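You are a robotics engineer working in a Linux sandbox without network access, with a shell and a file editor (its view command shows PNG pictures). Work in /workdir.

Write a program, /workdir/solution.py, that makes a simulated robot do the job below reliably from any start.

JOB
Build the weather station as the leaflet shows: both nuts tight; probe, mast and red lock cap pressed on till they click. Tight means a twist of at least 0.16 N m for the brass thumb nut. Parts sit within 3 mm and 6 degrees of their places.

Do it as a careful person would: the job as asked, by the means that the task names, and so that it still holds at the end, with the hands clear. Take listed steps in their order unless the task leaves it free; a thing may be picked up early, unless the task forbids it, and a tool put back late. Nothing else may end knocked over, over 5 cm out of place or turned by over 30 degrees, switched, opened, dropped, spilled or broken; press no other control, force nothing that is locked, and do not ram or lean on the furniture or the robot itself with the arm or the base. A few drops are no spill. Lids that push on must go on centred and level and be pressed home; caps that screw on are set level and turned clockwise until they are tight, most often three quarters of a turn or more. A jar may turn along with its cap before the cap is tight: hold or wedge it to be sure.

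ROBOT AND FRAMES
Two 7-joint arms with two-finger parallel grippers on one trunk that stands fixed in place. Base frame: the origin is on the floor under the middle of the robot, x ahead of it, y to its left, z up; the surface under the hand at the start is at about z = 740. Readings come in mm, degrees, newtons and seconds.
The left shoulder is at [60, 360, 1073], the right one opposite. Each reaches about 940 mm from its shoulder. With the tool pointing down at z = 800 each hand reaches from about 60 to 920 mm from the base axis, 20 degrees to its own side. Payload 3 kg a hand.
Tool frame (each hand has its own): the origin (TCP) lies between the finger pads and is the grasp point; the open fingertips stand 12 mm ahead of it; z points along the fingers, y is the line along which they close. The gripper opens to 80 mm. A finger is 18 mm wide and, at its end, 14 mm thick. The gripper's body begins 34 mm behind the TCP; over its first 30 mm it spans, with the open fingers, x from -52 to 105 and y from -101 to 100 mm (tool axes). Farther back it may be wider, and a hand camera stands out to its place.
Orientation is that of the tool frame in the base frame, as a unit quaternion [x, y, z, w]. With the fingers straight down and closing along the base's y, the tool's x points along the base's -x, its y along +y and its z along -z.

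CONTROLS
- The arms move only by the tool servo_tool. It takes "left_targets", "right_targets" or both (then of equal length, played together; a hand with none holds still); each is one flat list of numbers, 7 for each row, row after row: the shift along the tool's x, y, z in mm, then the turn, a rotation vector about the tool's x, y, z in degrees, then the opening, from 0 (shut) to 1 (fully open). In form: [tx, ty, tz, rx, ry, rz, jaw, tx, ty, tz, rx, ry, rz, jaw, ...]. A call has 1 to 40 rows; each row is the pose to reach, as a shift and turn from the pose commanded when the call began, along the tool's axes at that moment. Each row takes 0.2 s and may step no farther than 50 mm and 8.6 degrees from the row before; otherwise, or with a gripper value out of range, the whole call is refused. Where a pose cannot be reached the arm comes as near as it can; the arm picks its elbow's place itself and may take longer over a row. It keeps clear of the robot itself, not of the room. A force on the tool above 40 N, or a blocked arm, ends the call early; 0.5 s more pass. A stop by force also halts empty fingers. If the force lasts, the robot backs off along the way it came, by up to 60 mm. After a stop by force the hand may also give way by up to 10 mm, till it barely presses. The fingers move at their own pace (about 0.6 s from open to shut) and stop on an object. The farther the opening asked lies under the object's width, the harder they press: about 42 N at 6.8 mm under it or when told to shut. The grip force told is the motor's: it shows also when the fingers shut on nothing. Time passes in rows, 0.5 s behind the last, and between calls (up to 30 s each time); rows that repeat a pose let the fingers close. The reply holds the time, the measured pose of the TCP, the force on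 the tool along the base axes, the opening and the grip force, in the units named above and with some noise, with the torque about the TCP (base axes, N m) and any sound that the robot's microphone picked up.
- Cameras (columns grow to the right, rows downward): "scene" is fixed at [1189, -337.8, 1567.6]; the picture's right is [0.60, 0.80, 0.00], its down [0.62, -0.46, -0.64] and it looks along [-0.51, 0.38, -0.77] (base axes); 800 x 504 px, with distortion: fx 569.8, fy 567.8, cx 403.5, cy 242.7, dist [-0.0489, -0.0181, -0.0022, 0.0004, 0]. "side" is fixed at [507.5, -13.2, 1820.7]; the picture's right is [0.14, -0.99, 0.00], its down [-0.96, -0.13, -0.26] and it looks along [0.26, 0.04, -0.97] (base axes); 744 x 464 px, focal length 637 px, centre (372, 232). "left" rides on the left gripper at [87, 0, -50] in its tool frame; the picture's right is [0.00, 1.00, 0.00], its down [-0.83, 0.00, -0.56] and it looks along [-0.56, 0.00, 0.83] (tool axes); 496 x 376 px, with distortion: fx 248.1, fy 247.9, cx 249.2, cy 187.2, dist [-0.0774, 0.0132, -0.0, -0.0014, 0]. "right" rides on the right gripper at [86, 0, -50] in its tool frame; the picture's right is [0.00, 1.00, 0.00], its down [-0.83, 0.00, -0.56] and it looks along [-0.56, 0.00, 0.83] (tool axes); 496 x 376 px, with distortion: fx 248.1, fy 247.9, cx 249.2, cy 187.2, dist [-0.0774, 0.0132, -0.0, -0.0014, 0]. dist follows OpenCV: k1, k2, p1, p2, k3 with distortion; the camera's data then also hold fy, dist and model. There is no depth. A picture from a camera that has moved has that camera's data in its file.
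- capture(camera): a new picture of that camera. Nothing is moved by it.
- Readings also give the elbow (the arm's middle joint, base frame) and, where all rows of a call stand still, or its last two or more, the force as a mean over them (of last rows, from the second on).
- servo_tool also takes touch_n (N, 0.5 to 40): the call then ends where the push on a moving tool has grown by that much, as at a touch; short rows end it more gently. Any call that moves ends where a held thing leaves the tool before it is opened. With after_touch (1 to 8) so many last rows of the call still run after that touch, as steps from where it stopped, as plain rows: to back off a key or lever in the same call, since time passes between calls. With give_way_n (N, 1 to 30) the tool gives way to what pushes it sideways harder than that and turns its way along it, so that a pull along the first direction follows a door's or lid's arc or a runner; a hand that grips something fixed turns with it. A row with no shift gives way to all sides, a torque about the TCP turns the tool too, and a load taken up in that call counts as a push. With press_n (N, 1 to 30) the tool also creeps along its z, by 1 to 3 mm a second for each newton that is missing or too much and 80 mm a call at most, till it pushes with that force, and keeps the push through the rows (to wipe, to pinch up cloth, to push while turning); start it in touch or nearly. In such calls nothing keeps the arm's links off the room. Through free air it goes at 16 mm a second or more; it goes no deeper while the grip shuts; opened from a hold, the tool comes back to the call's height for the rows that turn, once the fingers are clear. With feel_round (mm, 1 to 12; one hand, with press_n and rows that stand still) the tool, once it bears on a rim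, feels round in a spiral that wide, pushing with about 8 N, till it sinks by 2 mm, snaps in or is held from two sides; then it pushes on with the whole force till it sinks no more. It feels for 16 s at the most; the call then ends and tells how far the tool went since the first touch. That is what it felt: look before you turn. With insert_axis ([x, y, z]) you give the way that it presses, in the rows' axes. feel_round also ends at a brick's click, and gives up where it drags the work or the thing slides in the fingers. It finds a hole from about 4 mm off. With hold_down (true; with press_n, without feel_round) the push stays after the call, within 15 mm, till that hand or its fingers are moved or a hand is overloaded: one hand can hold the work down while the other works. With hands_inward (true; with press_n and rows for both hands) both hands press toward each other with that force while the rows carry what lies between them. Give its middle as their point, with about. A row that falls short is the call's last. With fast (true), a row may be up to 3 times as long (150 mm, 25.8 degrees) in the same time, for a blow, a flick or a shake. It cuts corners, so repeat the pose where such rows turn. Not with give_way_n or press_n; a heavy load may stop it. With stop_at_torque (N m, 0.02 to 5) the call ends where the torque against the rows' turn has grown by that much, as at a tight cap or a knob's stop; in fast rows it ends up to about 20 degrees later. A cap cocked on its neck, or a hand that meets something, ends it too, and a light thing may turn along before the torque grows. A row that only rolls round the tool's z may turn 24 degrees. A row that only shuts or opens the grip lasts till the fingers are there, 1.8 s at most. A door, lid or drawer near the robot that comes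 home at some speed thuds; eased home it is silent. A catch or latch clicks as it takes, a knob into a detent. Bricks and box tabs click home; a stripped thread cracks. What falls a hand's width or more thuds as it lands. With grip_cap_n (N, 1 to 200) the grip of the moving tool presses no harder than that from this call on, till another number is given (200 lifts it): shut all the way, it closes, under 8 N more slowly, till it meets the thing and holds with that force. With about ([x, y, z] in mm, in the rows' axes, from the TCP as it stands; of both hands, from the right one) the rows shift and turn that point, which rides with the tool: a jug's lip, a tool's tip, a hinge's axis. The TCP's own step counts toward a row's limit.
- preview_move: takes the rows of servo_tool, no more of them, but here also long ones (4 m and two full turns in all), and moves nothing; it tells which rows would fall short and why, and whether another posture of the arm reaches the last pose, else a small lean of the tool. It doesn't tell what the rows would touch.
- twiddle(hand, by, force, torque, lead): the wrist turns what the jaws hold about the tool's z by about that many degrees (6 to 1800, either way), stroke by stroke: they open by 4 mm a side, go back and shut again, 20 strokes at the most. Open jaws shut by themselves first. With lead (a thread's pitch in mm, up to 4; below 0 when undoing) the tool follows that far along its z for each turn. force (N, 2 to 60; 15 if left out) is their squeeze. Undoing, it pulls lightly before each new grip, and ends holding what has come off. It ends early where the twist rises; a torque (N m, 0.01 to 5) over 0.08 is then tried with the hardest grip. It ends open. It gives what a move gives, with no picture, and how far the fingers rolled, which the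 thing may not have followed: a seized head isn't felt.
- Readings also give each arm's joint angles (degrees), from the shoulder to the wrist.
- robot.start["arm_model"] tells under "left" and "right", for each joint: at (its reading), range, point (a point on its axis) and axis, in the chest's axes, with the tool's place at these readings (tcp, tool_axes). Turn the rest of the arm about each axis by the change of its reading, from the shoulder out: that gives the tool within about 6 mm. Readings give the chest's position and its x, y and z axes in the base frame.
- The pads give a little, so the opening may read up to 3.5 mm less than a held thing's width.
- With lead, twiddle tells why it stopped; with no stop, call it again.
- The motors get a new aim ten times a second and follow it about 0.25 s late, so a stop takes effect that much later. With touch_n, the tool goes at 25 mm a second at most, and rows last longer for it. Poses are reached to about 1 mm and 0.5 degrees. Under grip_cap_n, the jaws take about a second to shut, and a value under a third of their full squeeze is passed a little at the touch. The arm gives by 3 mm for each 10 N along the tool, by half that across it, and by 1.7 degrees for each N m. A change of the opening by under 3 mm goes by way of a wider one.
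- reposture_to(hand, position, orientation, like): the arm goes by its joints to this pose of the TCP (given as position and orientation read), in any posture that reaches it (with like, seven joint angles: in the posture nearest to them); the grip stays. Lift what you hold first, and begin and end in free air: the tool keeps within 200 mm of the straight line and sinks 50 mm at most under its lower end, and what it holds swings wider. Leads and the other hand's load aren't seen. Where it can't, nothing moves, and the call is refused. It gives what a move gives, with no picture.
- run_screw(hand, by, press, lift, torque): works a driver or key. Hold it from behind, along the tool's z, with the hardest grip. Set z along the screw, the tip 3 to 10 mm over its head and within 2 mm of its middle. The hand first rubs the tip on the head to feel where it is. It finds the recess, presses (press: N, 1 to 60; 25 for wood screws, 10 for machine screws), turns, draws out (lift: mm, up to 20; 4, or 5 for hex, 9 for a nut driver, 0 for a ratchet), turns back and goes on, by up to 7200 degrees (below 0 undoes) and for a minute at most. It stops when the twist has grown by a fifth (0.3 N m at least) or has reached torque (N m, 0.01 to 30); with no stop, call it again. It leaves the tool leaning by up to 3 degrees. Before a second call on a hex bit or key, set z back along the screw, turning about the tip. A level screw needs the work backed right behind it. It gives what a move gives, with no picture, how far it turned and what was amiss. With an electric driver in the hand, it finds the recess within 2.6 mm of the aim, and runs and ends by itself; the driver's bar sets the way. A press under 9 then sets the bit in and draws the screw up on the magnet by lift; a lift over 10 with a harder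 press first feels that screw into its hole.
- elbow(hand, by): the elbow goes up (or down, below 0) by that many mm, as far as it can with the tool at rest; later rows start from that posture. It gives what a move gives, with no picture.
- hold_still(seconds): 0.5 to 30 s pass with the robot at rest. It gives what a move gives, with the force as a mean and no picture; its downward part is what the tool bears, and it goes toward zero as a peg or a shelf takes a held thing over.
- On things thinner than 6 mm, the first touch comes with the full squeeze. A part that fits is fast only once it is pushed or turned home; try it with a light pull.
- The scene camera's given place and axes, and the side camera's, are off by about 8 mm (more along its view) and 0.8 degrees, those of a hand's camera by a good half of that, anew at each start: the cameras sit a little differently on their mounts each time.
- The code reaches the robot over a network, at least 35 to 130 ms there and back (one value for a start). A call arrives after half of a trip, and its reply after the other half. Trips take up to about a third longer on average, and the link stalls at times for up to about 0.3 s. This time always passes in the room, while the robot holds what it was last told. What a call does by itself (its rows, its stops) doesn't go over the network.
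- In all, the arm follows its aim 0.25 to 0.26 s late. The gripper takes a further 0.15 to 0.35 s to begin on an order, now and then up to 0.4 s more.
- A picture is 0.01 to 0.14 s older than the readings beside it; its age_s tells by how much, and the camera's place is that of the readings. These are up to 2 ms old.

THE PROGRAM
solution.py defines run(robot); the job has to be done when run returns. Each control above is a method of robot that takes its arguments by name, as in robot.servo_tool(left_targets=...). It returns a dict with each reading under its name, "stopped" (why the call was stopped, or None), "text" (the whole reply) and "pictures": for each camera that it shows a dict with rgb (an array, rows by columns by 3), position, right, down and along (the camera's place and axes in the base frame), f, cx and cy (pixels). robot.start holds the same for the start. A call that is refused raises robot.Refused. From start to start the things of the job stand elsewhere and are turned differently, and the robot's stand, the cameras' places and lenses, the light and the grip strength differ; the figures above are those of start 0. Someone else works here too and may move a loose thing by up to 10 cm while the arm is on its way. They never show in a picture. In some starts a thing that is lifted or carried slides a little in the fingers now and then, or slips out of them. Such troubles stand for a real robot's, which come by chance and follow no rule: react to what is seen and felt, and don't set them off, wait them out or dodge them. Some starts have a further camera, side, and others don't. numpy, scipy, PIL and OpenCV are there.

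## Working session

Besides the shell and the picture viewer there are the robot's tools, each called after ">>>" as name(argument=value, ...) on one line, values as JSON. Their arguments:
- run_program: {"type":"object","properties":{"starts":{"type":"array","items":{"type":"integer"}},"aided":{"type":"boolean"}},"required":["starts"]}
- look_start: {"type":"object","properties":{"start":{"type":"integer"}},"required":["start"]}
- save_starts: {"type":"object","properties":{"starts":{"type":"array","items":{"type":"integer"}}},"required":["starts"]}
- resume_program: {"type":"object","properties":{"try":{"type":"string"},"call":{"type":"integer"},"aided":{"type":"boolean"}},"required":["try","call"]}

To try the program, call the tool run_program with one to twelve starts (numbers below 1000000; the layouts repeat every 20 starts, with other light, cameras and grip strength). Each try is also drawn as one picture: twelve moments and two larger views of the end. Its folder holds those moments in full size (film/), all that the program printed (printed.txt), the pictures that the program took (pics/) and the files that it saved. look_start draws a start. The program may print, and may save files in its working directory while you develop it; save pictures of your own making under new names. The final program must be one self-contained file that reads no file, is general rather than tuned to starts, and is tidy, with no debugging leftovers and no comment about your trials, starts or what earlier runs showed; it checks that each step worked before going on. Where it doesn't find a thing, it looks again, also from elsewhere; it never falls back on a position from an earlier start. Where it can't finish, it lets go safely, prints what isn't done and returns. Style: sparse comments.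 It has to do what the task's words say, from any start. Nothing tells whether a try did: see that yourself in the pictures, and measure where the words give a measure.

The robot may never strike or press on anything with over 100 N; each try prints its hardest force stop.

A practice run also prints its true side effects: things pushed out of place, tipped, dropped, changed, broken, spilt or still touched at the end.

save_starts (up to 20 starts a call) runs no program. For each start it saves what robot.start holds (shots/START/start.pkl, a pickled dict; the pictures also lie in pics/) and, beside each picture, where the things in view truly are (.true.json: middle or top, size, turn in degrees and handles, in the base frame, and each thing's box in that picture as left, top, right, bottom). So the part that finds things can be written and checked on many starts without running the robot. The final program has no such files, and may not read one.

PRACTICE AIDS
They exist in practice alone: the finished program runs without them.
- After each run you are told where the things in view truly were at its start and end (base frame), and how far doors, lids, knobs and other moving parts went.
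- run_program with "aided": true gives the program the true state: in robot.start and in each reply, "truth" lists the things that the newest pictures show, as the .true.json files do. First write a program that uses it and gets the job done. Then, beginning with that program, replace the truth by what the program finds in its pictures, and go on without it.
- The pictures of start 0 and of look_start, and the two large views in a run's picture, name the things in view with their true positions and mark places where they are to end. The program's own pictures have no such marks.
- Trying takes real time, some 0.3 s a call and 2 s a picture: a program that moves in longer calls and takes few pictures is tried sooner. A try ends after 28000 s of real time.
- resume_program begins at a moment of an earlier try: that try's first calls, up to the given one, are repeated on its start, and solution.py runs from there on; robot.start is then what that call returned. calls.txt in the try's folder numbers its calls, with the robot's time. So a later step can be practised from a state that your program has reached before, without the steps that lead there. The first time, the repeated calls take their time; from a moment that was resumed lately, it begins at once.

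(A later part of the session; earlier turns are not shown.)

```bash
cd /workdir && sed -n 1,270p src/c_view.py
```

```text
# ---------------------------------------------------------------- pictures

def camera_pose(picture):
    pose = frame(picture['position'])
    axes = np.array([picture['right'], picture['down'], picture['along']]).T
    pose[:3, :3] = Rotation.from_matrix(axes).as_matrix()
    return pose


def doubled(normals):
    """Directions as vectors of twice their angle, so that opposite ones count as the same."""
    x, y = normals.T
    return np.array([x * x - y * y, 2 * x * y]).T


class Camera:
    """A hand camera: its given mount, and the correction found by calibration."""

    def __init__(self, mount):
        self.mount = mount
        self.grey = None
        self.correct(np.zeros(9))

    def correct(self, fix):
        self.fix = fix      # shift, turn, then cx, cy and f
        self.offset = frame(fix[:3], fix[3:6])


class View:
    def __init__(self, picture, camera, tool, opening):
        self.camera = camera
        self.tool = tool
        self.given = tool @ camera.mount
        self.fingers = [Part('finger', pose, FINGER) for pose in finger_poses(self.tool, opening)]
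        self.focal = np.array([picture['f'], picture.get('fy', picture['f'])], float)
        self.centre = np.array([picture['cx'], picture['cy']]) - 0.5
        self.dist = np.array(picture.get('dist', [0] * 5), float)
        self.rgb = cv2.GaussianBlur(np.asarray(picture['rgb'], np.float32), (0, 0), 0.7)
        self.size = np.array(self.rgb.shape[1::-1])
        if camera.grey is None:
            camera.grey = np.median(self.rgb[50:240, 60:-60].reshape(-1, 3), 0)
        soft = np.log(cv2.GaussianBlur(self.rgb, (0, 0), 0.6) + 20)
        gx, gy = (cv2.Sobel(soft, -1, dx, 1 - dx) / 8 for dx in (1, 0))
        xx, yy, xy = (gx * gx).sum(2), (gy * gy).sum(2), (gx * gy).sum(2)
        scale = cv2.dilate(xx + yy, np.ones((5, 5))) + 0.04 ** 2
        self.grain = np.dstack([xx - yy, 2 * xy]) / scale[..., None]

    @property
    def pose(self):
        return self.given @ self.camera.offset

    @property
    def eye(self):
        return self.pose[:3, 3]

    def project(self, points):
        pose, fix = self.pose, self.camera.fix
        local = (points - pose[:3, 3]) @ pose[:3, :3]
        depth = np.maximum(local[..., 2], 1)
        x, y = (local[..., 0] / depth).clip(-2, 2), (local[..., 1] / depth).clip(-2, 2)
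        k1, k2, p1, p2, _ = self.dist
        r2 = np.minimum(x * x + y * y, 2.5)
        gain = 1 + k1 * r2 + k2 * r2 * r2
        flat = np.stack([x * gain + 2 * p1 * x * y + p2 * (r2 + 2 * x * x),
                         y * gain + 2 * p2 * x * y + p1 * (r2 + 2 * y * y)], -1)
        return flat * (self.focal + fix[8]) + self.centre + fix[6:8]

    def sample(self, image, pixels):
        columns, rows = np.rint(pixels).astype(int).clip(0, self.size - 1).T
        return image[rows.T, columns.T]

    def tint(self, colour, pixels):
        logs = np.log(self.sample(self.rgb, pixels) / self.camera.grey + 0.08)
        return COLOURS[colour][0](logs[..., 0] - logs[..., 1], logs[..., 1] - logs[..., 2], logs.max(-1))

    def sees(self, points, things=()):
        """Which points lie in the picture, behind neither the hand nor the things."""
        pixels = self.project(points)
        eye = self.eye
        seen = ((pixels > 4) & (pixels < self.size - [5, 16])).all(1)
        seen &= (points - eye) @ self.pose[:3, 2] > 15
        if not seen.any():
            return seen
        blockers = self.fingers + list(things)
        sight = points[seen] - eye
        towards = np.array([thing.middle for thing in blockers]) - eye
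        aside = (towards ** 2).sum(1) - ((sight @ towards.T) ** 2 / (sight ** 2).sum(1)[:, None]).max(0)
        for thing, squared in zip(blockers, aside):
            if squared < (thing.shape.radius + 2) ** 2:
                back = inv(thing.pose)
                margin = 1.5 if thing.kind == 'finger' else -0.4
                seen[seen] = ~thing.shape.hides(moved(back, points[seen]), moved(back, eye), margin)
        return seen

    def outline(self, part, things=()):
        """The part's visible edge points, their normals in the picture and their lengths in pixels."""
        edges = part.shape.outline(moved(inv(part.pose), self.eye))
        points = moved(part.pose, edges[:, :3])
        seen = self.sees(points, [part] + [t for t in things if t is not part])
        points, edges = points[seen], edges[seen]
        run = (self.project(points + 0.1 * edges[:, 3:6] @ part.pose[:3, :3].T) - self.project(points)) * 10
        length = norm(run, axis=1) + 1e-9
        return points, run[:, ::-1] * [1, -1] / length[:, None], length * edges[:, 6]

    def edge_match(self, points, normals, weights):
        """How well edges of the picture run along the points; these may come in batches."""
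        return (self.sample(self.grain, self.project(points)) * doubled(normals)).sum(-1) @ weights

    def without(self, things):
        """A copy, less the edges that the known things explain."""
        twin = copy.copy(self)
        twin.grain = self.grain.copy()
        for thing in things:
            points, normals, lengths = self.outline(thing, things)
            half = normals[:, ::-1] * [-0.5, 0.5] * lengths[:, None]
            strokes = [*zip(self.project(points) - half, self.project(points) + half)]
            for solid in thing.shape.solids:
                points = moved(thing.pose, solid.cloud)
                if solid.colour and ((points - self.eye) @ self.pose[:3, 2]).min() > 15:
                    hull = cv2.convexHull(self.project(points).astype(np.float32))[:, 0]
                    strokes += zip(hull, np.roll(hull, 1, 0))
            known = np.zeros_like(twin.grain)
            for a, b in strokes:
                cv2.line(known, *np.rint([a, b]).astype(int).tolist(), (-doubled(unit(b - a))).tolist(), 5)
            twin.grain -= known * np.maximum((known * twin.grain).sum(2, keepdims=True), 0)
        return twin

    def blurred(self):
        twin = copy.copy(self)
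        twin.grain = cv2.GaussianBlur(self.grain, (0, 0), 1.5)
        return twin

    def find_edges(self, pixels, normals, reach):
        """The distance along each normal to the best edge within reach, and its contrast."""
        steps = np.arange(-np.ceil(reach) - 1.5, np.ceil(reach) + 1.6, 0.5)
        line = (pixels[:, None] + normals[:, None] * steps[:, None]).astype(np.float32)
        profile = cv2.remap(self.rgb, line[..., 0], line[..., 1], cv2.INTER_CUBIC,
                            borderMode=cv2.BORDER_REPLICATE)
        slope = norm(profile[:, 2:] - profile[:, :-2], axis=2)
        left, mid, right = slope[:, :-2], slope[:, 1:-1], slope[:, 2:]
        steps = steps[2:-2]
        contrast = mid * ((mid >= left) & (mid > right)) / (profile[:, 2:-2].mean(2) + 20)
        best = np.arange(len(pixels)), np.argmax(np.sqrt(contrast) * np.exp(-0.5 * (steps / reach) ** 2), 1)
        bend = np.minimum(left[best] - 2 * mid[best] + right[best], -1e-6)
        return steps[best[1]] + (0.25 * (left[best] - right[best]) / bend).clip(-0.5, 0.5), contrast[best]


FLAT = np.eye(6)[[0, 1, 5]]     # freedoms: shifts in mm, then turns in degrees, along the base axes
SLIDE = np.eye(6)[:2]
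FREE = np.eye(6)
FIX_SPREAD = np.array([6, 6, 6, 0.7, 0.7, 0.7, 1.5, 1.5, 1.0])


class Body:
    """Parts that move as one during a fit; each row of freedoms is a motion of one expected spread."""

    def __init__(self, parts, freedoms):
        self.parts = parts
        self.freedoms = np.asarray(freedoms, float).reshape(-1, 6)
        self.travel = np.zeros(len(self.freedoms))

    def step(self, amounts):
        self.travel += amounts
        motion = amounts @ self.freedoms
        change = nudged(self.parts[0].pose, motion[:3], motion[3:]) @ inv(self.parts[0].pose)
        for part in self.parts:
            part.pose = change @ part.pose


def fit(views, bodies, things=(), reaches=(3, 2, 1.5, 1.5), camera=None, rise=0.0):
    """Moves the bodies until their outlines lie on the pictures' edges; returns the share that do.

    With a camera, its correction is fitted as well, and the bodies' common height within about rise.
    """
    ends = np.cumsum([0] + [len(body.freedoms) for body in bodies])
    share = 0.0
    for reach in reaches:
        rows, misses, weights = [], [], []
        for view, (i, body) in itertools.product(views, enumerate(bodies)):
            for part in body.parts:
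                points, normals, lengths = view.outline(part, things)
                if len(points) < 4:
                    continue
                pixels = view.project(points)
                miss, contrast = view.find_edges(pixels, normals, reach)
                pull = np.stack([((view.project(points + 0.05 * axis) - pixels) * normals).sum(1) * 20
                                 for axis in np.eye(3)], 1)
                swing = np.radians(np.cross(points - body.parts[0].position, pull))
                row = np.zeros((len(points), ends[-1] + (10 if camera else 0)))
                row[:, ends[i]:ends[i + 1]] = np.c_[pull, swing] @ body.freedoms.T
                if camera:
                    axes = view.pose[:3, :3]
                    zoom = ((pixels - view.centre) / view.focal * normals).sum(1)
                    row[:, -10:-1] = FIX_SPREAD * np.c_[
                        -pull @ axes, -np.radians(np.cross(points - view.eye, pull)) @ axes, normals, zoom]
                    row[:, -1] = pull[:, 2] * rise
                rows.append(row)
                misses.append(np.where(contrast > 0.04, miss, 99))
                weights.append(np.c_[lengths, np.minimum(lengths, 3) * np.minimum(contrast / 0.2, 1)])
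        if not rows:
            return 0.0
        rows, misses, (lengths, weights) = np.vstack(rows), np.concatenate(misses), np.vstack(weights).T
        prior = np.concatenate([body.travel for body in bodies]
                               + ([camera.fix / FIX_SPREAD, [0]] if camera else []))
        step = np.zeros(len(prior))
        for _ in range(6):
            trust = weights / (1 + ((misses - rows @ step) / (0.2 + reach / 4)) ** 2) ** 2
            step = np.linalg.solve(rows.T @ (rows * trust[:, None]) + np.eye(len(step)),
                                   rows.T @ (trust * misses) - prior)
        for i, body in enumerate(bodies):
            body.step(step[ends[i]:ends[i + 1]])
        if camera:
            camera.correct(camera.fix + step[-10:-1] * FIX_SPREAD)
            for part in (part for body in bodies for part in body.parts):
                part.pose = nudged(part.pose, step[-1] * rise * UP)
        share = lengths @ (np.abs(misses - rows @ step) < 1.0) / lengths.sum()
    return share


def hunt(views, parts, shifts, things=(), yaws=(0,), pivot=None):
    """Shifts the parts, and turns them about the pivot's z, to where their outlines match best; returns the match."""
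    pivot = at(*parts[0].position) if pivot is None else pivot
    start = [part.pose for part in parts]
    best, best_change = -1.0, np.eye(4)
    for yaw in yaws:
        change = pivot @ at(yaw=yaw) @ inv(pivot)
        for part, pose in zip(parts, start):
            part.pose = change @ pose
        match, length = np.zeros(len(shifts)), 0.0
        for view in views:
            points, normals, lengths = map(np.concatenate, zip(*[view.outline(p, [*parts, *things]) for p in parts]))
            if lengths.sum() > 25:
                some = slice(None, None, 1 + len(points) // 120)
                weights = lengths[some] * lengths.sum() / lengths[some].sum()
                match += view.edge_match(points[some] + shifts[:, None], normals[some], weights)
                length += lengths.sum()
        if length and match.max() / length > best:
            best, best_change = match.max() / length, frame(shifts[match.argmax()]) @ change
    for part, pose in zip(parts, start):
        part.pose = best_change @ pose
    return best


def calibrate(camera, views, parts, rise):
    """Corrects the camera's mount from views of the same parts; returns the change in their height."""
    sightings = []
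    for view, (i, part) in itertools.product(views, enumerate(parts)):
        trial = Part(part.kind, part.pose)
        if view.sees(part.middle[None])[0] and hunt([view], [trial], lattice(20)) > 0.35:
            sightings.append((view, i, part.middle, view.project(trial.middle)))
    if len(sightings) < 8:
        raise Trouble('too few parts in view to calibrate the camera')

    def misses(x):
        camera.correct(np.r_[x[:3], np.zeros(6)])
        shifts = np.c_[x[4:].reshape(-1, 2), np.full(len(parts), x[3] * rise / 8)]
        return np.concatenate([view.project(middle + shifts[i]) - pixel for view, i, middle, pixel in sightings]
                              + [x / 8])

    height = parts[0].position[2]
    x = least_squares(misses, np.zeros(4 + 2 * len(parts)), loss='soft_l1').x
    x = least_squares(misses, x, loss='cauchy').x
    camera.correct(np.r_[x[:3], np.zeros(6)])
    for part, shift in zip(parts, x[4:].reshape(-1, 2)):
        part.pose = nudged(part.pose, (*shift, x[3] * rise / 8))
    share = fit(views, [Body([part], FLAT * 5) for part in parts], parts, (4, 3, 2, 1.5, 1.5), camera, rise)
    if share < 0.5:
        raise Trouble('the camera could not be calibrated')
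    return parts[0].position[2] - height
```

```bash
cd /workdir && sed -n 271,520p src/c_view.py
```

```text
def evidence(views, parts, things=(), by_colour=True):
    """How many pixels of the parts' outlines the pictures bear out, and how many are in sight."""
    matched = length = 0.0
    tints = {}
    for view, part in itertools.product(views, parts):
        points, normals, lengths = view.outline(part, [*parts, *things])
        matched += view.edge_match(points, normals, lengths) if len(points) else 0
        length += lengths.sum()
        for solid in (solid for solid in part.shape.solids if solid.colour and by_colour and len(parts) < 3):
            some = slice(None, None, 1 + len(solid.skin) // 120)
            points = moved(part.pose, solid.skin[some])
            sight, facing = view.eye - points, 0.15 if solid.colour == 'seal' else 0.5
            points = points[(solid.normals[some] @ part.pose[:3, :3].T * sight).sum(1) > facing * norm(sight, axis=1)]
            points = points[view.sees(points, [*parts, *things])]
            tints.setdefault(solid.colour, []).extend(view.tint(solid.colour, view.project(points)))
    if any(len(values) > 4 and np.percentile(values, 60) < COLOURS[colour][1] for colour, values in tints.items()):
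        return 0.0, length
    return matched, length


def likeness(views, parts, things=(), by_colour=True):
    """How well the pictures show the parts where they are posed, 0 to 1; None if they are out of sight."""
    matched, length = evidence(views, parts, things, by_colour)
    return matched / length if length >= 40 else None


def spots(view, part, middle, reach, things, count):
    """Poses about middle, turned and slid from the part's, where its colour stands out in its shape."""
    colour = part.shape.solids[0].colour
    centre = moved(part.pose, part.shape.middles[0])
    pieces = [moved(part.pose, s.cloud) - centre for s in part.shape.solids if s.colour == colour]
    whole = np.vstack(pieces)
    pitch = np.clip(part.shape.radius / 14, 2, 4)
    half = int(norm(whole[:, :2], axis=1).max() / pitch) + 5
    aim = (view.eye + 180 * view.pose[:3, 2])[:2]
    low, high = np.maximum(np.subtract(middle, reach), aim - 190), np.minimum(np.add(middle, reach), aim + 190)
    if (low >= high).any():
        return []
    xs, ys = (np.arange(a - half * pitch, b + half * pitch, pitch) for a, b in zip(low, high))
    grid = box(xs, ys, (centre[2],))
    seen = view.sees(grid + (grid - view.eye) / 2, things).reshape(len(xs), -1).astype(np.float32)
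    tint = view.tint(colour, view.project(grid)).reshape(seen.shape).astype(np.float32) * seen
    if tilt_of(part.pose) % 175 > 5:
        yaws = np.arange(0, 360, 10)
    else:
        yaws = np.arange(0, 1 if part.kind == 'hub' else PERIOD.get(part.kind, 1), 10)
    scores = []
    for yaw in yaws:
        inside = np.zeros((2 * half + 1,) * 2, np.float32)
        for piece in pieces:
            corners = np.rint(moved(at(yaw=yaw), piece)[:, 1::-1] / pitch).astype(np.int32) + half
            cv2.fillConvexPoly(inside, cv2.convexHull(corners), 1)
        means = []
        for mask in (inside, cv2.dilate(inside, np.ones((7, 7))) - inside):
            total, cover = (cv2.filter2D(image, -1, mask / mask.sum(), borderType=cv2.BORDER_CONSTANT)
                            for image in (tint, seen))
            means.append(np.where(cover > 0.3, total / (np.abs(cover) + 1e-6), np.nan))
        scores.append(np.nan_to_num(means[0] - means[1]))
    score, turn = np.max(scores, 0), np.argmax(scores, 0)
    score[:half] = score[-half:] = score[:, :half] = score[:, -half:] = 0
    poses = []
    while len(poses) < count and score.max() > 0.1:
        i, j = np.unravel_index(score.argmax(), score.shape)
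        poses.append(at(xs[i], ys[j], 0, yaws[turn[i, j]]) @ at(*-centre[:2]) @ part.pose)
        score[np.hypot(xs[:, None] - xs[i], ys - ys[j]) < max(16, 0.8 * np.ptp(whole, axis=0)[:2].min())] = 0
    return poses


def overlaps(part, things):
    body = part.shape.cloud[part.shape.cloud[:, 2] >= 0]        # pins and pegs go into things
    core = moved(part.pose, np.vstack([part.shape.middles[:1], body[::4]]))
    return any(thing.shape.gap(moved(inv(thing.pose), core)) < -2.5 for thing in things)


def find(views, kind, rest, middle, reach, things, count=1):
    """Candidates (likeness, part) for count parts of that kind lying as rest does, best first."""
    in_holder = kind in HOLDERS and kind != 'bearing' and tilt_of(rest) < 5
    found = []
    for view in views:
        sure = [part for score, part in found if score > 0.35]
        if len(sure) >= count:
            break
        for pose in spots(view, Part(kind, rest), middle, reach, [*things, *sure], count - len(sure) + 2):
            parts = [Part(kind, pose)]
            parts += [holder_of(parts[0])] if in_holder else []
            if kind == 'hub':
                hunt([view], parts, lattice(6), things, range(0, 120, 5))
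            elif kind in PERIOD or tilt_of(rest) > 5:
                hunt([view], parts, lattice(9, 1.5), things, range(-9, 10, 3))
            else:
                hunt([view], parts, lattice(20 if in_holder else 3 if kind == 'bearing' else 8), things)
            if (likeness([view], parts, things) or 0) > 0.15:
                fit(views, [Body(parts, FLAT * 4)], things, (3, 1.5))
                score = likeness(views, parts, things) or 0.0
                rivals = [item for item in found if overlaps(parts[0], [item[1]])]
                if score > max([0.15] + [item[0] for item in rivals]) and not overlaps(parts[0], things):
                    found = [item for item in found if item not in rivals] + [(score, parts[0])]
    return sorted(found, key=lambda item: -item[0])


def resting_poses(kind):
    """The ways in which a part lies on a level surface at height 0."""
    x, y, z = np.eye(3)
    downs = {'plate': (-z, z), 'roof': (-z, z), 'cup': (-y, y), 'hub': (-z,), 'probe': (x,), 'mast': (x, -z),
             'cap': (-z, x, z), 'nut': (-z, z, x, unit(x - z))}.get(kind, (-z, x))
    cloud = SHAPES[kind].cloud
    faces = ConvexHull(cloud).equations
    poses = []
    for down in downs:
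        if kind in PERIOD:
            down = max(faces[faces[:, :3] @ down > 0.92], key=lambda face: face[:3] @ cloud.mean(0) + face[3])[:3]
        axis = np.cross(down, -UP) + 1e-6 * x
        pose = frame(turn=unit(axis) * np.degrees(np.arccos(np.clip(-down[2], -1, 1))))
        poses.append(nudged(pose, -moved(pose, cloud)[:, 2].min() * UP))
    return poses


def turned(part, turn):
    """The part's pose after a turn about its middle, along its own axes."""
    return part.pose @ frame(part.shape.middle, turn) @ frame(-part.shape.middle)


def tumble(views, part, board, things):
    """Tips and shifts the part, in ever smaller steps, for as long as its outline matches better."""
    def settle(trial, span, pitch):
        rise = -clearance(board, trial)
        heights = np.arange(max(rise - 1, -2 * span), max(rise, 0) + 2 * span, pitch)
        return hunt(views, [trial], lattice(span, pitch, heights), things)

    best = settle(part, 12, 2.4)
    axes = np.eye(3)[:3 if part.kind in PERIOD else 2]
    for angle in np.array([1, 1, 0.5, 0.5, 0.25]) * min(28, 900 / part.shape.radius):
        for axis in axes:
            for trial in [Part(part.kind, turned(part, axis * angle * way)) for way in (1, -1)]:
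                score = settle(trial, 4, 2)
                if score > best:
                    best, part.pose = score, trial.pose


def tidy_pose(part):
    """Of the poses that a symmetric part cannot be told apart in, the one that is easiest to plan with."""
    pose = part.pose
    if part.kind in REVERSIBLE and pose[2, 2] < 0:
        pose = pose @ frame((0, 0, REVERSIBLE[part.kind]), (180, 0, 0))
    if part.kind not in PERIOD:
        x, y, _ = (1e-4, 0, 1) @ pose[:3, :3]
        pose = pose @ at(yaw=np.degrees(np.arctan2(y, x)))
    return pose


def oddities(views, board, middle, reach, things, count):
    """Points about middle where the views show edges that nothing known explains."""
    steps = np.arange(-reach, reach, 4)
    grid = box(middle[0] + steps, middle[1] + steps, (0,))
    grid[:, 2] = ground(board, grid) + 7
    total = cover = 0
    for view in views:
        seen = (view.sees(grid, things) & on_table(board, grid)).reshape(len(steps), -1).astype(np.float32)
        edges = norm(view.sample(view.grain, view.project(grid)), axis=1).reshape(seen.shape)
        total = total + cv2.GaussianBlur(edges * seen, (0, 0), 2)
        cover = cover + cv2.GaussianBlur(seen, (0, 0), 2)
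    score, points = (total / (cover + 0.6)).ravel(), []
    while len(points) < count and score.max() > 0.03:
        points.append(grid[score.argmax()])
        score[norm(grid - points[-1], axis=1) < 28] = 0
    return points


def lies_freely(part, board, things):
    """Whether the part rests on something without sinking into anything."""
    cloud = part.cloud()
    propped = any(thing.shape.gap(moved(inv(thing.pose), cloud)) < 3 for thing in things)
    return (-1.5 - part.shape.radius / 40 < clearance(board, part) < (200 if propped else 3) and not overlaps(part, things)
            and on_table(board, cloud.mean(0)))


def rough_poses(views, rough, kind, middle, reach, board, things):
    """Yields resting poses of the kind, fitted loosely to whatever stands out about middle."""
    shape, rests = SHAPES[kind], resting_poses(kind)
    lying = Part(kind, nudged(rests[0], board[2, 3] * UP))
    points = [moved(pose, shape.middles[0]) for view in views for pose in spots(view, lying, middle, reach, things, 3)]
    points += oddities(rough, board, middle, reach, things, 5) if shape.radius < 50 else []
    for (i, point), rest in itertools.product(enumerate(points), rests):
        if on_table(board, point) and all(norm((point - other)[:2]) > 9 for other in points[:i]):
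            plane = at(*point[:2], ground(board, point))
            for quarter in range(0, PERIOD.get(kind, 1) if abs(rest[2, 2]) > 0.99 else 360, 90):
                part = Part(kind, plane @ at(*-moved(rest, shape.middles[0])[:2]) @ rest)
                yaws = range(quarter, quarter + 90, 15 if shape.radius < 50 else 9)
                hunt(rough, [part], lattice(12, 3, (0, 7, 14)), things, yaws, plane)
                yield part.pose


def refinements(views, rough, start, board, things):
    """Yields (doubt, part): the start fitted as it lies, and tipped in any way."""
    level = Part(start.kind, start.pose)
    if abs(clearance(board, level)) < 4:
        level.pose = nudged(level.pose, -clearance(board, level) * UP)
    fit(views, [Body([level], FLAT * [3, 3, 3, 6, 6, 6])], things)
    yield 0.0, level
    for flip in (0, 180) if start.kind in LOUVRES else (0,):
        part = Part(start.kind, turned(start, (flip, 0, 0)))
        tumble(rough, part, board, things)
        start.pose = part.pose = tidy_pose(part)
        fit(views, [Body([part], FREE * [3, 3, 3, 6, 6, 6])], things)
        yield 0.05, part


def find_fallen(views, kind, middle, reach, board, things, guesses=(), shelves=()):
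    """The (likeness, part) that best shows a part of that kind lying in any way about middle.

    Shelves are points on other things that it may have landed on.
    """
    if not views:
        return 0.0, None
    bare = [view.without([*things, Part('board', board, BOARD_RIM)]) for view in views]
    rough = [view.blurred() for view in bare]
    poses = list(rough_poses(views, rough, kind, middle, reach, board, things))
    for shelf in shelves:
        poses += rough_poses([], rough, kind, shelf[:2], 64, at_height(board, shelf[2]), things)
    starts = [Part(kind, tidy_pose(Part(kind, pose))) for pose in poses]
    scores = [hunt(rough, [part], lattice(3, 1.5, (0, 3, 6)), things, (-5, 0, 5),
                   at(*moved(part.pose, part.shape.middles[0]))) for part in starts]
    say('    starts', len(starts), [(round(float(scores[i]), 2), starts[i].middle.round().tolist()) for i in np.argsort(scores)[::-1][:5]])  # DEV
    tried, found = [], [(0.0, 0.0, None)]
    for start in [Part(kind, pose) for pose in guesses] + [starts[i] for i in np.argsort(scores)[::-1]]:
        if len(tried) < 9 and all(apart(tidy_pose(start), pose) > 20 for pose in tried) and likeness(views, [start], things):
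            tried.append(tidy_pose(start))
            for doubt, part in refinements(views, rough, start, board, things):
                part.pose = tidy_pose(part)
                if lies_freely(part, board, things):
                    matched, length = evidence(bare, [part], things)
                    score = matched / (length + 40) * (1 if ground(board, part.middle) == board[2, 3] else 0.75)
                    found.append(((score - doubt) * np.sqrt(length), score, part))
                say('    try', doubt, round(likeness(views, [part], things) or 0, 2), round(likeness(bare, [part], things) or 0, 2), part.middle.round(), round(tilt_of(part.pose)), round(clearance(board, part), 1), found[-1][2] is part and round(found[-1][0], 1))  # DEV
    return max(found, key=lambda item: item[0])[1:]


def find_threaded(views, kind, seats, entry, board, things):
    """The (likeness, part) that best shows a part of that kind on one of the seats, or caught on the way down."""
    trials = [Part(kind, nudged(seat, height * UP)) for seat in seats for height in np.arange(0, entry + 3, 3)]
    level = max(trials, key=lambda trial: hunt(views, [trial], lattice(1), things))
    tipped = Part(kind, level.pose)
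    tumble([view.without(things).blurred() for view in views], tipped, board, things)
    found = []
    for doubt, part in ((0, level), (0.04, tipped)):
        fit(views, [Body([part], FREE * [1, 1, 2, 4, 4, 2])], things)
        found.append(((likeness(views, [part], things) or 0.0) - doubt, part))
    return max(found, key=lambda item: item[0])
```

```bash
cd /workdir && cat src/d_arm.py
```

```text
# ---------------------------------------------------------------- the arms

FLANGE, WRIST_OFFSET = 207.0, 88.0
OPEN_WIDE, OPEN_SLIGHTLY = 16, 7        # beyond the width of a part
ELBOW_ROOM = {'left': 460, 'right': 410}    # how far out the elbows may go, short of the walls


class Linkage:
    """An arm's joints. The servo turns them as little as it can for each step, which is foreseen here."""

    def __init__(self, start, side, tool):
        model, chest = start['arm_model'][side], frame(start['chest position'])
        chest[:3, :3] = np.transpose(start['chest axes'])
        self.side, self.tool = side, tool
        self.zero, self.ranges = np.array(model['at']), np.array(model['range'])
        self.points, self.axes = moved(chest, np.array(model['point'])), np.array(model['axis']) @ chest[:3, :3].T

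    def chain(self, angles):
        """The tool's pose, its motion for a degree of each joint, and the joints' places."""
        turns = Rotation.from_rotvec(self.axes * (angles - self.zero)[:, None], degrees=True).as_matrix()
        pose, points, axes = np.eye(4), self.points.copy(), self.axes.copy()
        for i, turn in enumerate(turns):
            points[i], axes[i] = moved(pose, points[i]), pose[:3, :3] @ axes[i]
            pose[:3, :3] = pose[:3, :3] @ turn
            pose[:3, 3] = points[i] - pose[:3, :3] @ self.points[i]
        tool = pose @ self.tool
        return tool, np.c_[np.radians(np.cross(axes, tool[:3, 3] - points)), axes].T, points

    def towards(self, angles, goal, swivel=0.0):
        """The angles after a short step to the goal, with the elbow swung aside by about swivel."""
        for swing in (swivel / 2, swivel / 2, 0, 0) if swivel else (0, 0):
            tool, rates, _ = self.chain(angles)
            left, sizes, right = np.linalg.svd(rates)
            miss = np.r_[(goal - tool)[:3, 3], turn_of(goal @ inv(tool))]
            step = (miss @ left * sizes / (sizes ** 2 + 0.03)) @ right[:6]
            angles = angles + limited(step, 25) + swing * right[6] * np.sign(right[6, 2] - right[6, 0])
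        return angles

    def strain(self, angles):
        """Up to 1 is comfortable; at 2 the elbow is about to touch the wall, or a joint its stop."""
        shoulder, _, _, elbow, wrist, _, _ = self.chain(angles)[2]
        aside = abs((elbow - shoulder) @ unit(np.cross(UP, wrist - shoulder)))
        slack = np.abs(self.ranges - self.ranges.mean(1, keepdims=True))[:, 0] - np.abs(angles - self.ranges.mean(1))
        return max(aside / 80, 2 - (ELBOW_ROOM[self.side] - abs(elbow[1])) / 35, 2 - slack.min() / 12)

    def strains(self, angles, poses):
        return [self.strain(posture) for posture in itertools.accumulate(poses, self.towards, initial=angles)]


class Arm:
    def __init__(self, robot, side):
        self.robot = robot
        self.side = side
        self.sign = 1 if side == 'left' else -1
        self.shoulder = np.array([60.0, 360.0 * self.sign, 1073.0])
        self.clicked = False
        self.rest = tool_pose((590, 340 * self.sign, 1020))
        self.load = None        # the part in the fingers
        self.hold = None        # its pose in the tool frame
        self.width = None       # the opening when it was gripped
        self.read(robot.start)
        self.aim = self.pose
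        self.linkage = Linkage(robot.start, side, self.pose)
        self.jaw = min(self.opening, 80.0)
        self.camera = Camera(inv(self.pose) @ camera_pose(robot.start['pictures'][side]))

    def read(self, reply):
        self.pose = frame(reply[self.side + '_position'])
        self.pose[:3, :3] = Rotation.from_quat(reply[self.side + '_orientation']).as_matrix()
        self.force = np.array(reply[self.side + '_ft_force'])
        self.moment = np.array(reply[self.side + '_moment'])
        self.opening = reply[self.side + '_opening']
        self.angles = np.array(reply[self.side + '_joint angles'])
        self.stopped = reply['stopped'] or ''
        heard = ' '.join(line for line in reply['text'].splitlines() if line.startswith('heard'))
        self.clicked |= 'snap' in heard or 'click' in heard
        self.reply = reply  # DEV
        if self.load:
            self.load.pose = self.pose @ self.hold

    def call(self, tool, **arguments):
        try:
            self.read(getattr(self.robot, tool)(**arguments))
        except self.robot.Refused as refusal:
            raise Trouble(f'a move of the {self.side} hand was refused: {refusal}') from None

    def check_load(self):
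        if self.load and self.opening < self.width - max(3, self.width / 8):
            kind, self.load = self.load.kind, None
            raise Trouble(f'the {kind} slipped out of the fingers')

    def outward(self, tool):
        """The way from the wrist's centre to the fingers' axis."""
        return unit(across(tool[:3, 3] - self.shoulder - 150 * UP, tool[:3, 2]))

    def wrist(self, tool):
        return tool[:3, 3] - FLANGE * tool[:3, 2] - WRIST_OFFSET * self.outward(tool)

    def stretch(self, tool):
        return norm(self.wrist(tool) - self.shoulder)

    def twist(self, tool):
        """The clockwise roll of the wrist from the middle of its range."""
        x, y = self.outward(tool) @ tool[:3, :2]
        return wrap(np.degrees(np.arctan2(y, -x)) - 45 * self.sign)

    def reaches(self, tool):
        """Whether the arm gets there in a sound posture; for one, the wrist hardly bends up from the forearm."""
        reach, fingers = self.wrist(tool) - self.shoulder, tool[:3, 2]
        ahead = unit(across(tool[:3, 3] - self.shoulder, UP)) @ fingers
        return (300 < norm(reach) < 718 and ahead < max(0.5, -1.35 * fingers[2]) and abs(self.twist(tool)) < 148
                and reach[1] * self.sign < ELBOW_ROOM[self.side] - 330)

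    def drawn_in(self, tool):
        inward = unit(across(self.shoulder - tool[:3, 3], UP))
        return nudged(tool, inward * 1.1 * max(self.stretch(tool) - 714, 0))

    def line(self, start, goal, step=40.0):
        """Poses from start to goal that roll the wrist the way round that its range allows."""
        axis = np.cross(start[:3, 2], goal[:3, 2])
        swing = unit(axis) * np.degrees(np.arctan2(norm(axis), start[:3, 2] @ goal[:3, 2]))
        roll = self.twist(goal) - self.twist(start)
        roll += wrap(yaw_of(inv(nudged(start, turn=swing)) @ goal) - roll)
        shift = goal[:3, 3] - start[:3, 3]
        count = int(max(norm(shift) / step, np.hypot(roll, norm(swing)) / 7.5)) + 1
        return [nudged(start, shift * s, swing * s) @ at(yaw=roll * s) for s in np.arange(1, count + 1) / count]

    def waypoints(self, goal):
        """The poses that a long way leads through; between two slants the hand comes upright, or the wrist would wind itself up."""
        one, other = self.aim[:3, 2], goal[:3, 2]
        if max(-one[2], -other[2]) > 0.92 or one @ other > 0.82:
            return [self.aim, goal]
        middle = tool_pose((self.aim[:3, 3] + goal[:3, 3]) / 2)
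        return [self.aim, middle @ at(yaw=(self.twist(self.aim) + self.twist(goal)) / 2 - self.twist(middle)), goal]

    def follow(self, poses, jaw=None, **options):
        """Plays the poses as rows; False if the hand was stopped on the way, or fell short."""
        self.jaw = self.jaw if jaw is None else jaw
        while poses:
            rows = []
            for pose in poses[:40]:
                relative = inv(self.aim) @ pose
                if norm(turn_of(relative)) > 130:
                    break
                rows.append([*relative[:3, 3], *turn_of(relative), self.jaw / 80])
            played, poses = [self.aim] + poses[:len(rows)], poses[len(rows):]
            self.call('servo_tool', **{self.side + '_targets': np.ravel(rows).tolist()}, **options)
            log(self, 'servo', played[-1], len(rows), options)  # DEV
            self.aim = played[-1]
            short = 'press_n' not in options and apart(self.aim, self.pose) > 15
            if "on the row's line" in self.stopped:
                fine = [a @ frame(step[:3, 3] * s, turn_of(step) * s) for a, b in zip(played, played[1:])
                        for step in [inv(a) @ b] for s in np.linspace(0, 1, int(3 * apart(a, b)) + 2)]
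                self.aim = min(fine, key=lambda pose: apart(pose, self.pose))
            elif self.stopped or short or 'press_n' in options:
                self.aim = self.pose
            self.check_load()
            if self.stopped or short:
                return False
        return True

    def reposture(self, goal, like):
        self.call('reposture_to', hand=self.side, like=like.tolist(), position=goal[:3, 3].tolist(),
                  orientation=Rotation.from_matrix(goal[:3, :3]).as_quat().tolist())
        log(self, 'ease', goal, 0, {'like': like.round()})  # DEV
        self.aim = self.pose if self.stopped else goal
        self.check_load()

    def ease(self, poses):
        """Swings the elbow aside, with the hand at rest, if that lessens the strain on the way ahead."""
        postures = [self.linkage.towards(self.angles, self.aim, swivel) for swivel in (0, -22, -11, 11, 22)]
        strains = [max(self.linkage.strains(posture, poses)) for posture in postures]
        if min(strains) > strains[0] - 0.12:
            return False
        self.reposture(self.aim, postures[np.argmin(strains)])
        return norm(self.angles - postures[0]) > 5 and not self.stopped

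    def unwind(self):
        """Gets out of an awkward posture: straight up, and from there back to the one that the arm began in."""
        if self.linkage.strain(self.angles) > 1.5:
            self.move(self.drawn_in(at_height(self.aim, 1080)))
            self.reposture(tool_pose((580, 230 * self.sign, 1080)), self.linkage.zero)

    def cross(self, poses, jaw):
        """Follows a long way in stages, easing the posture in between; False if it does not get through."""
        while poses:
            now, *strains = self.linkage.strains(self.angles, poses)
            if max(strains[:4]) > 1 and self.ease(poses[:4]):
                continue
            allowed = np.clip(max(strains[:4]), 1.15, max(2, now + 0.05))
            count = next((i for i, strain in enumerate(strains) if strain > allowed), len(poses))
            if not count: say('STRAIN', now, np.round(strains, 1), self.angles)  # DEV
            if not count or not self.follow(poses[:count], jaw):
                return False
            poses = poses[count:]
        return True

    def resync(self):
        """Calls that yield to forces move the commanded pose; in free air it lies close to the measured one."""
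        error = inv(self.pose) @ self.aim
        self.aim = self.pose @ frame(limited(error[:3, 3], 1.2), limited(turn_of(error), 0.6))

    def move(self, goal, jaw=None, step=40.0, pause=0, **options):
        return self.follow(self.line(self.aim, goal, step) + [goal] * pause, jaw, **options)

    def shift(self, offset, **options):
        return self.move(nudged(self.aim, offset), **options)

    def approach(self, goal, **options):
        """Moves to a goal nearby, allowing for the error that the servo shows here."""
        self.resync()
        return self.move(nudged(goal, 0.6 * (self.aim - self.pose)[:3, 3]), pause=1, **options)

    def trim(self, goal, within, axes=(1, 1, 1)):
        for _ in range(3):
            miss = (goal[:3, 3] - self.pose[:3, 3]) * axes
            if norm(miss) < within:
                break
            self.shift(miss * 0.8, pause=1)

    def settle(self, goal):
        self.approach(goal, step=15)
        self.trim(goal, 0.6, (1, 1, 0))

    def grip(self, jaw):
        self.follow([self.aim] * 3, jaw)

    def let_go(self):
        self.load = None
        self.grip(min(self.opening + OPEN_SLIGHTLY + 1, 80))

    def resting(self):
        return apart(self.aim, self.rest) < 20

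    def feel_in(self, force):
        down = (self.aim[:3, :3].T @ -UP).tolist()
        self.follow([self.aim] * 5, press_n=force, insert_axis=down, feel_round=3)

    def push(self, force):
        if self.shift(-(4 + force / 3) * UP, step=1.5, touch_n=force):
            self.move(self.pose)

    def roll(self, angle, step=24.0, **options):
        """Turns clockwise about the fingers' axis."""
        count = int(abs(angle) / (step - 0.1)) + 1
        return self.follow([self.aim @ at(yaw=angle * (i + 1) / count) for i in range(count)], **options)

    def look(self):
        for _ in range(3):
            reply = self.robot.capture(camera=self.side)
            picture = reply['pictures'][self.side]
            view = View(picture, self.camera, self.pose, self.opening)
            keep(self, view, apart(view.given, camera_pose(picture)), reply)  # DEV
            if apart(view.given, camera_pose(picture)) < 2.5:
                break
            self.call('hold_still', seconds=0.5)
        return view
```

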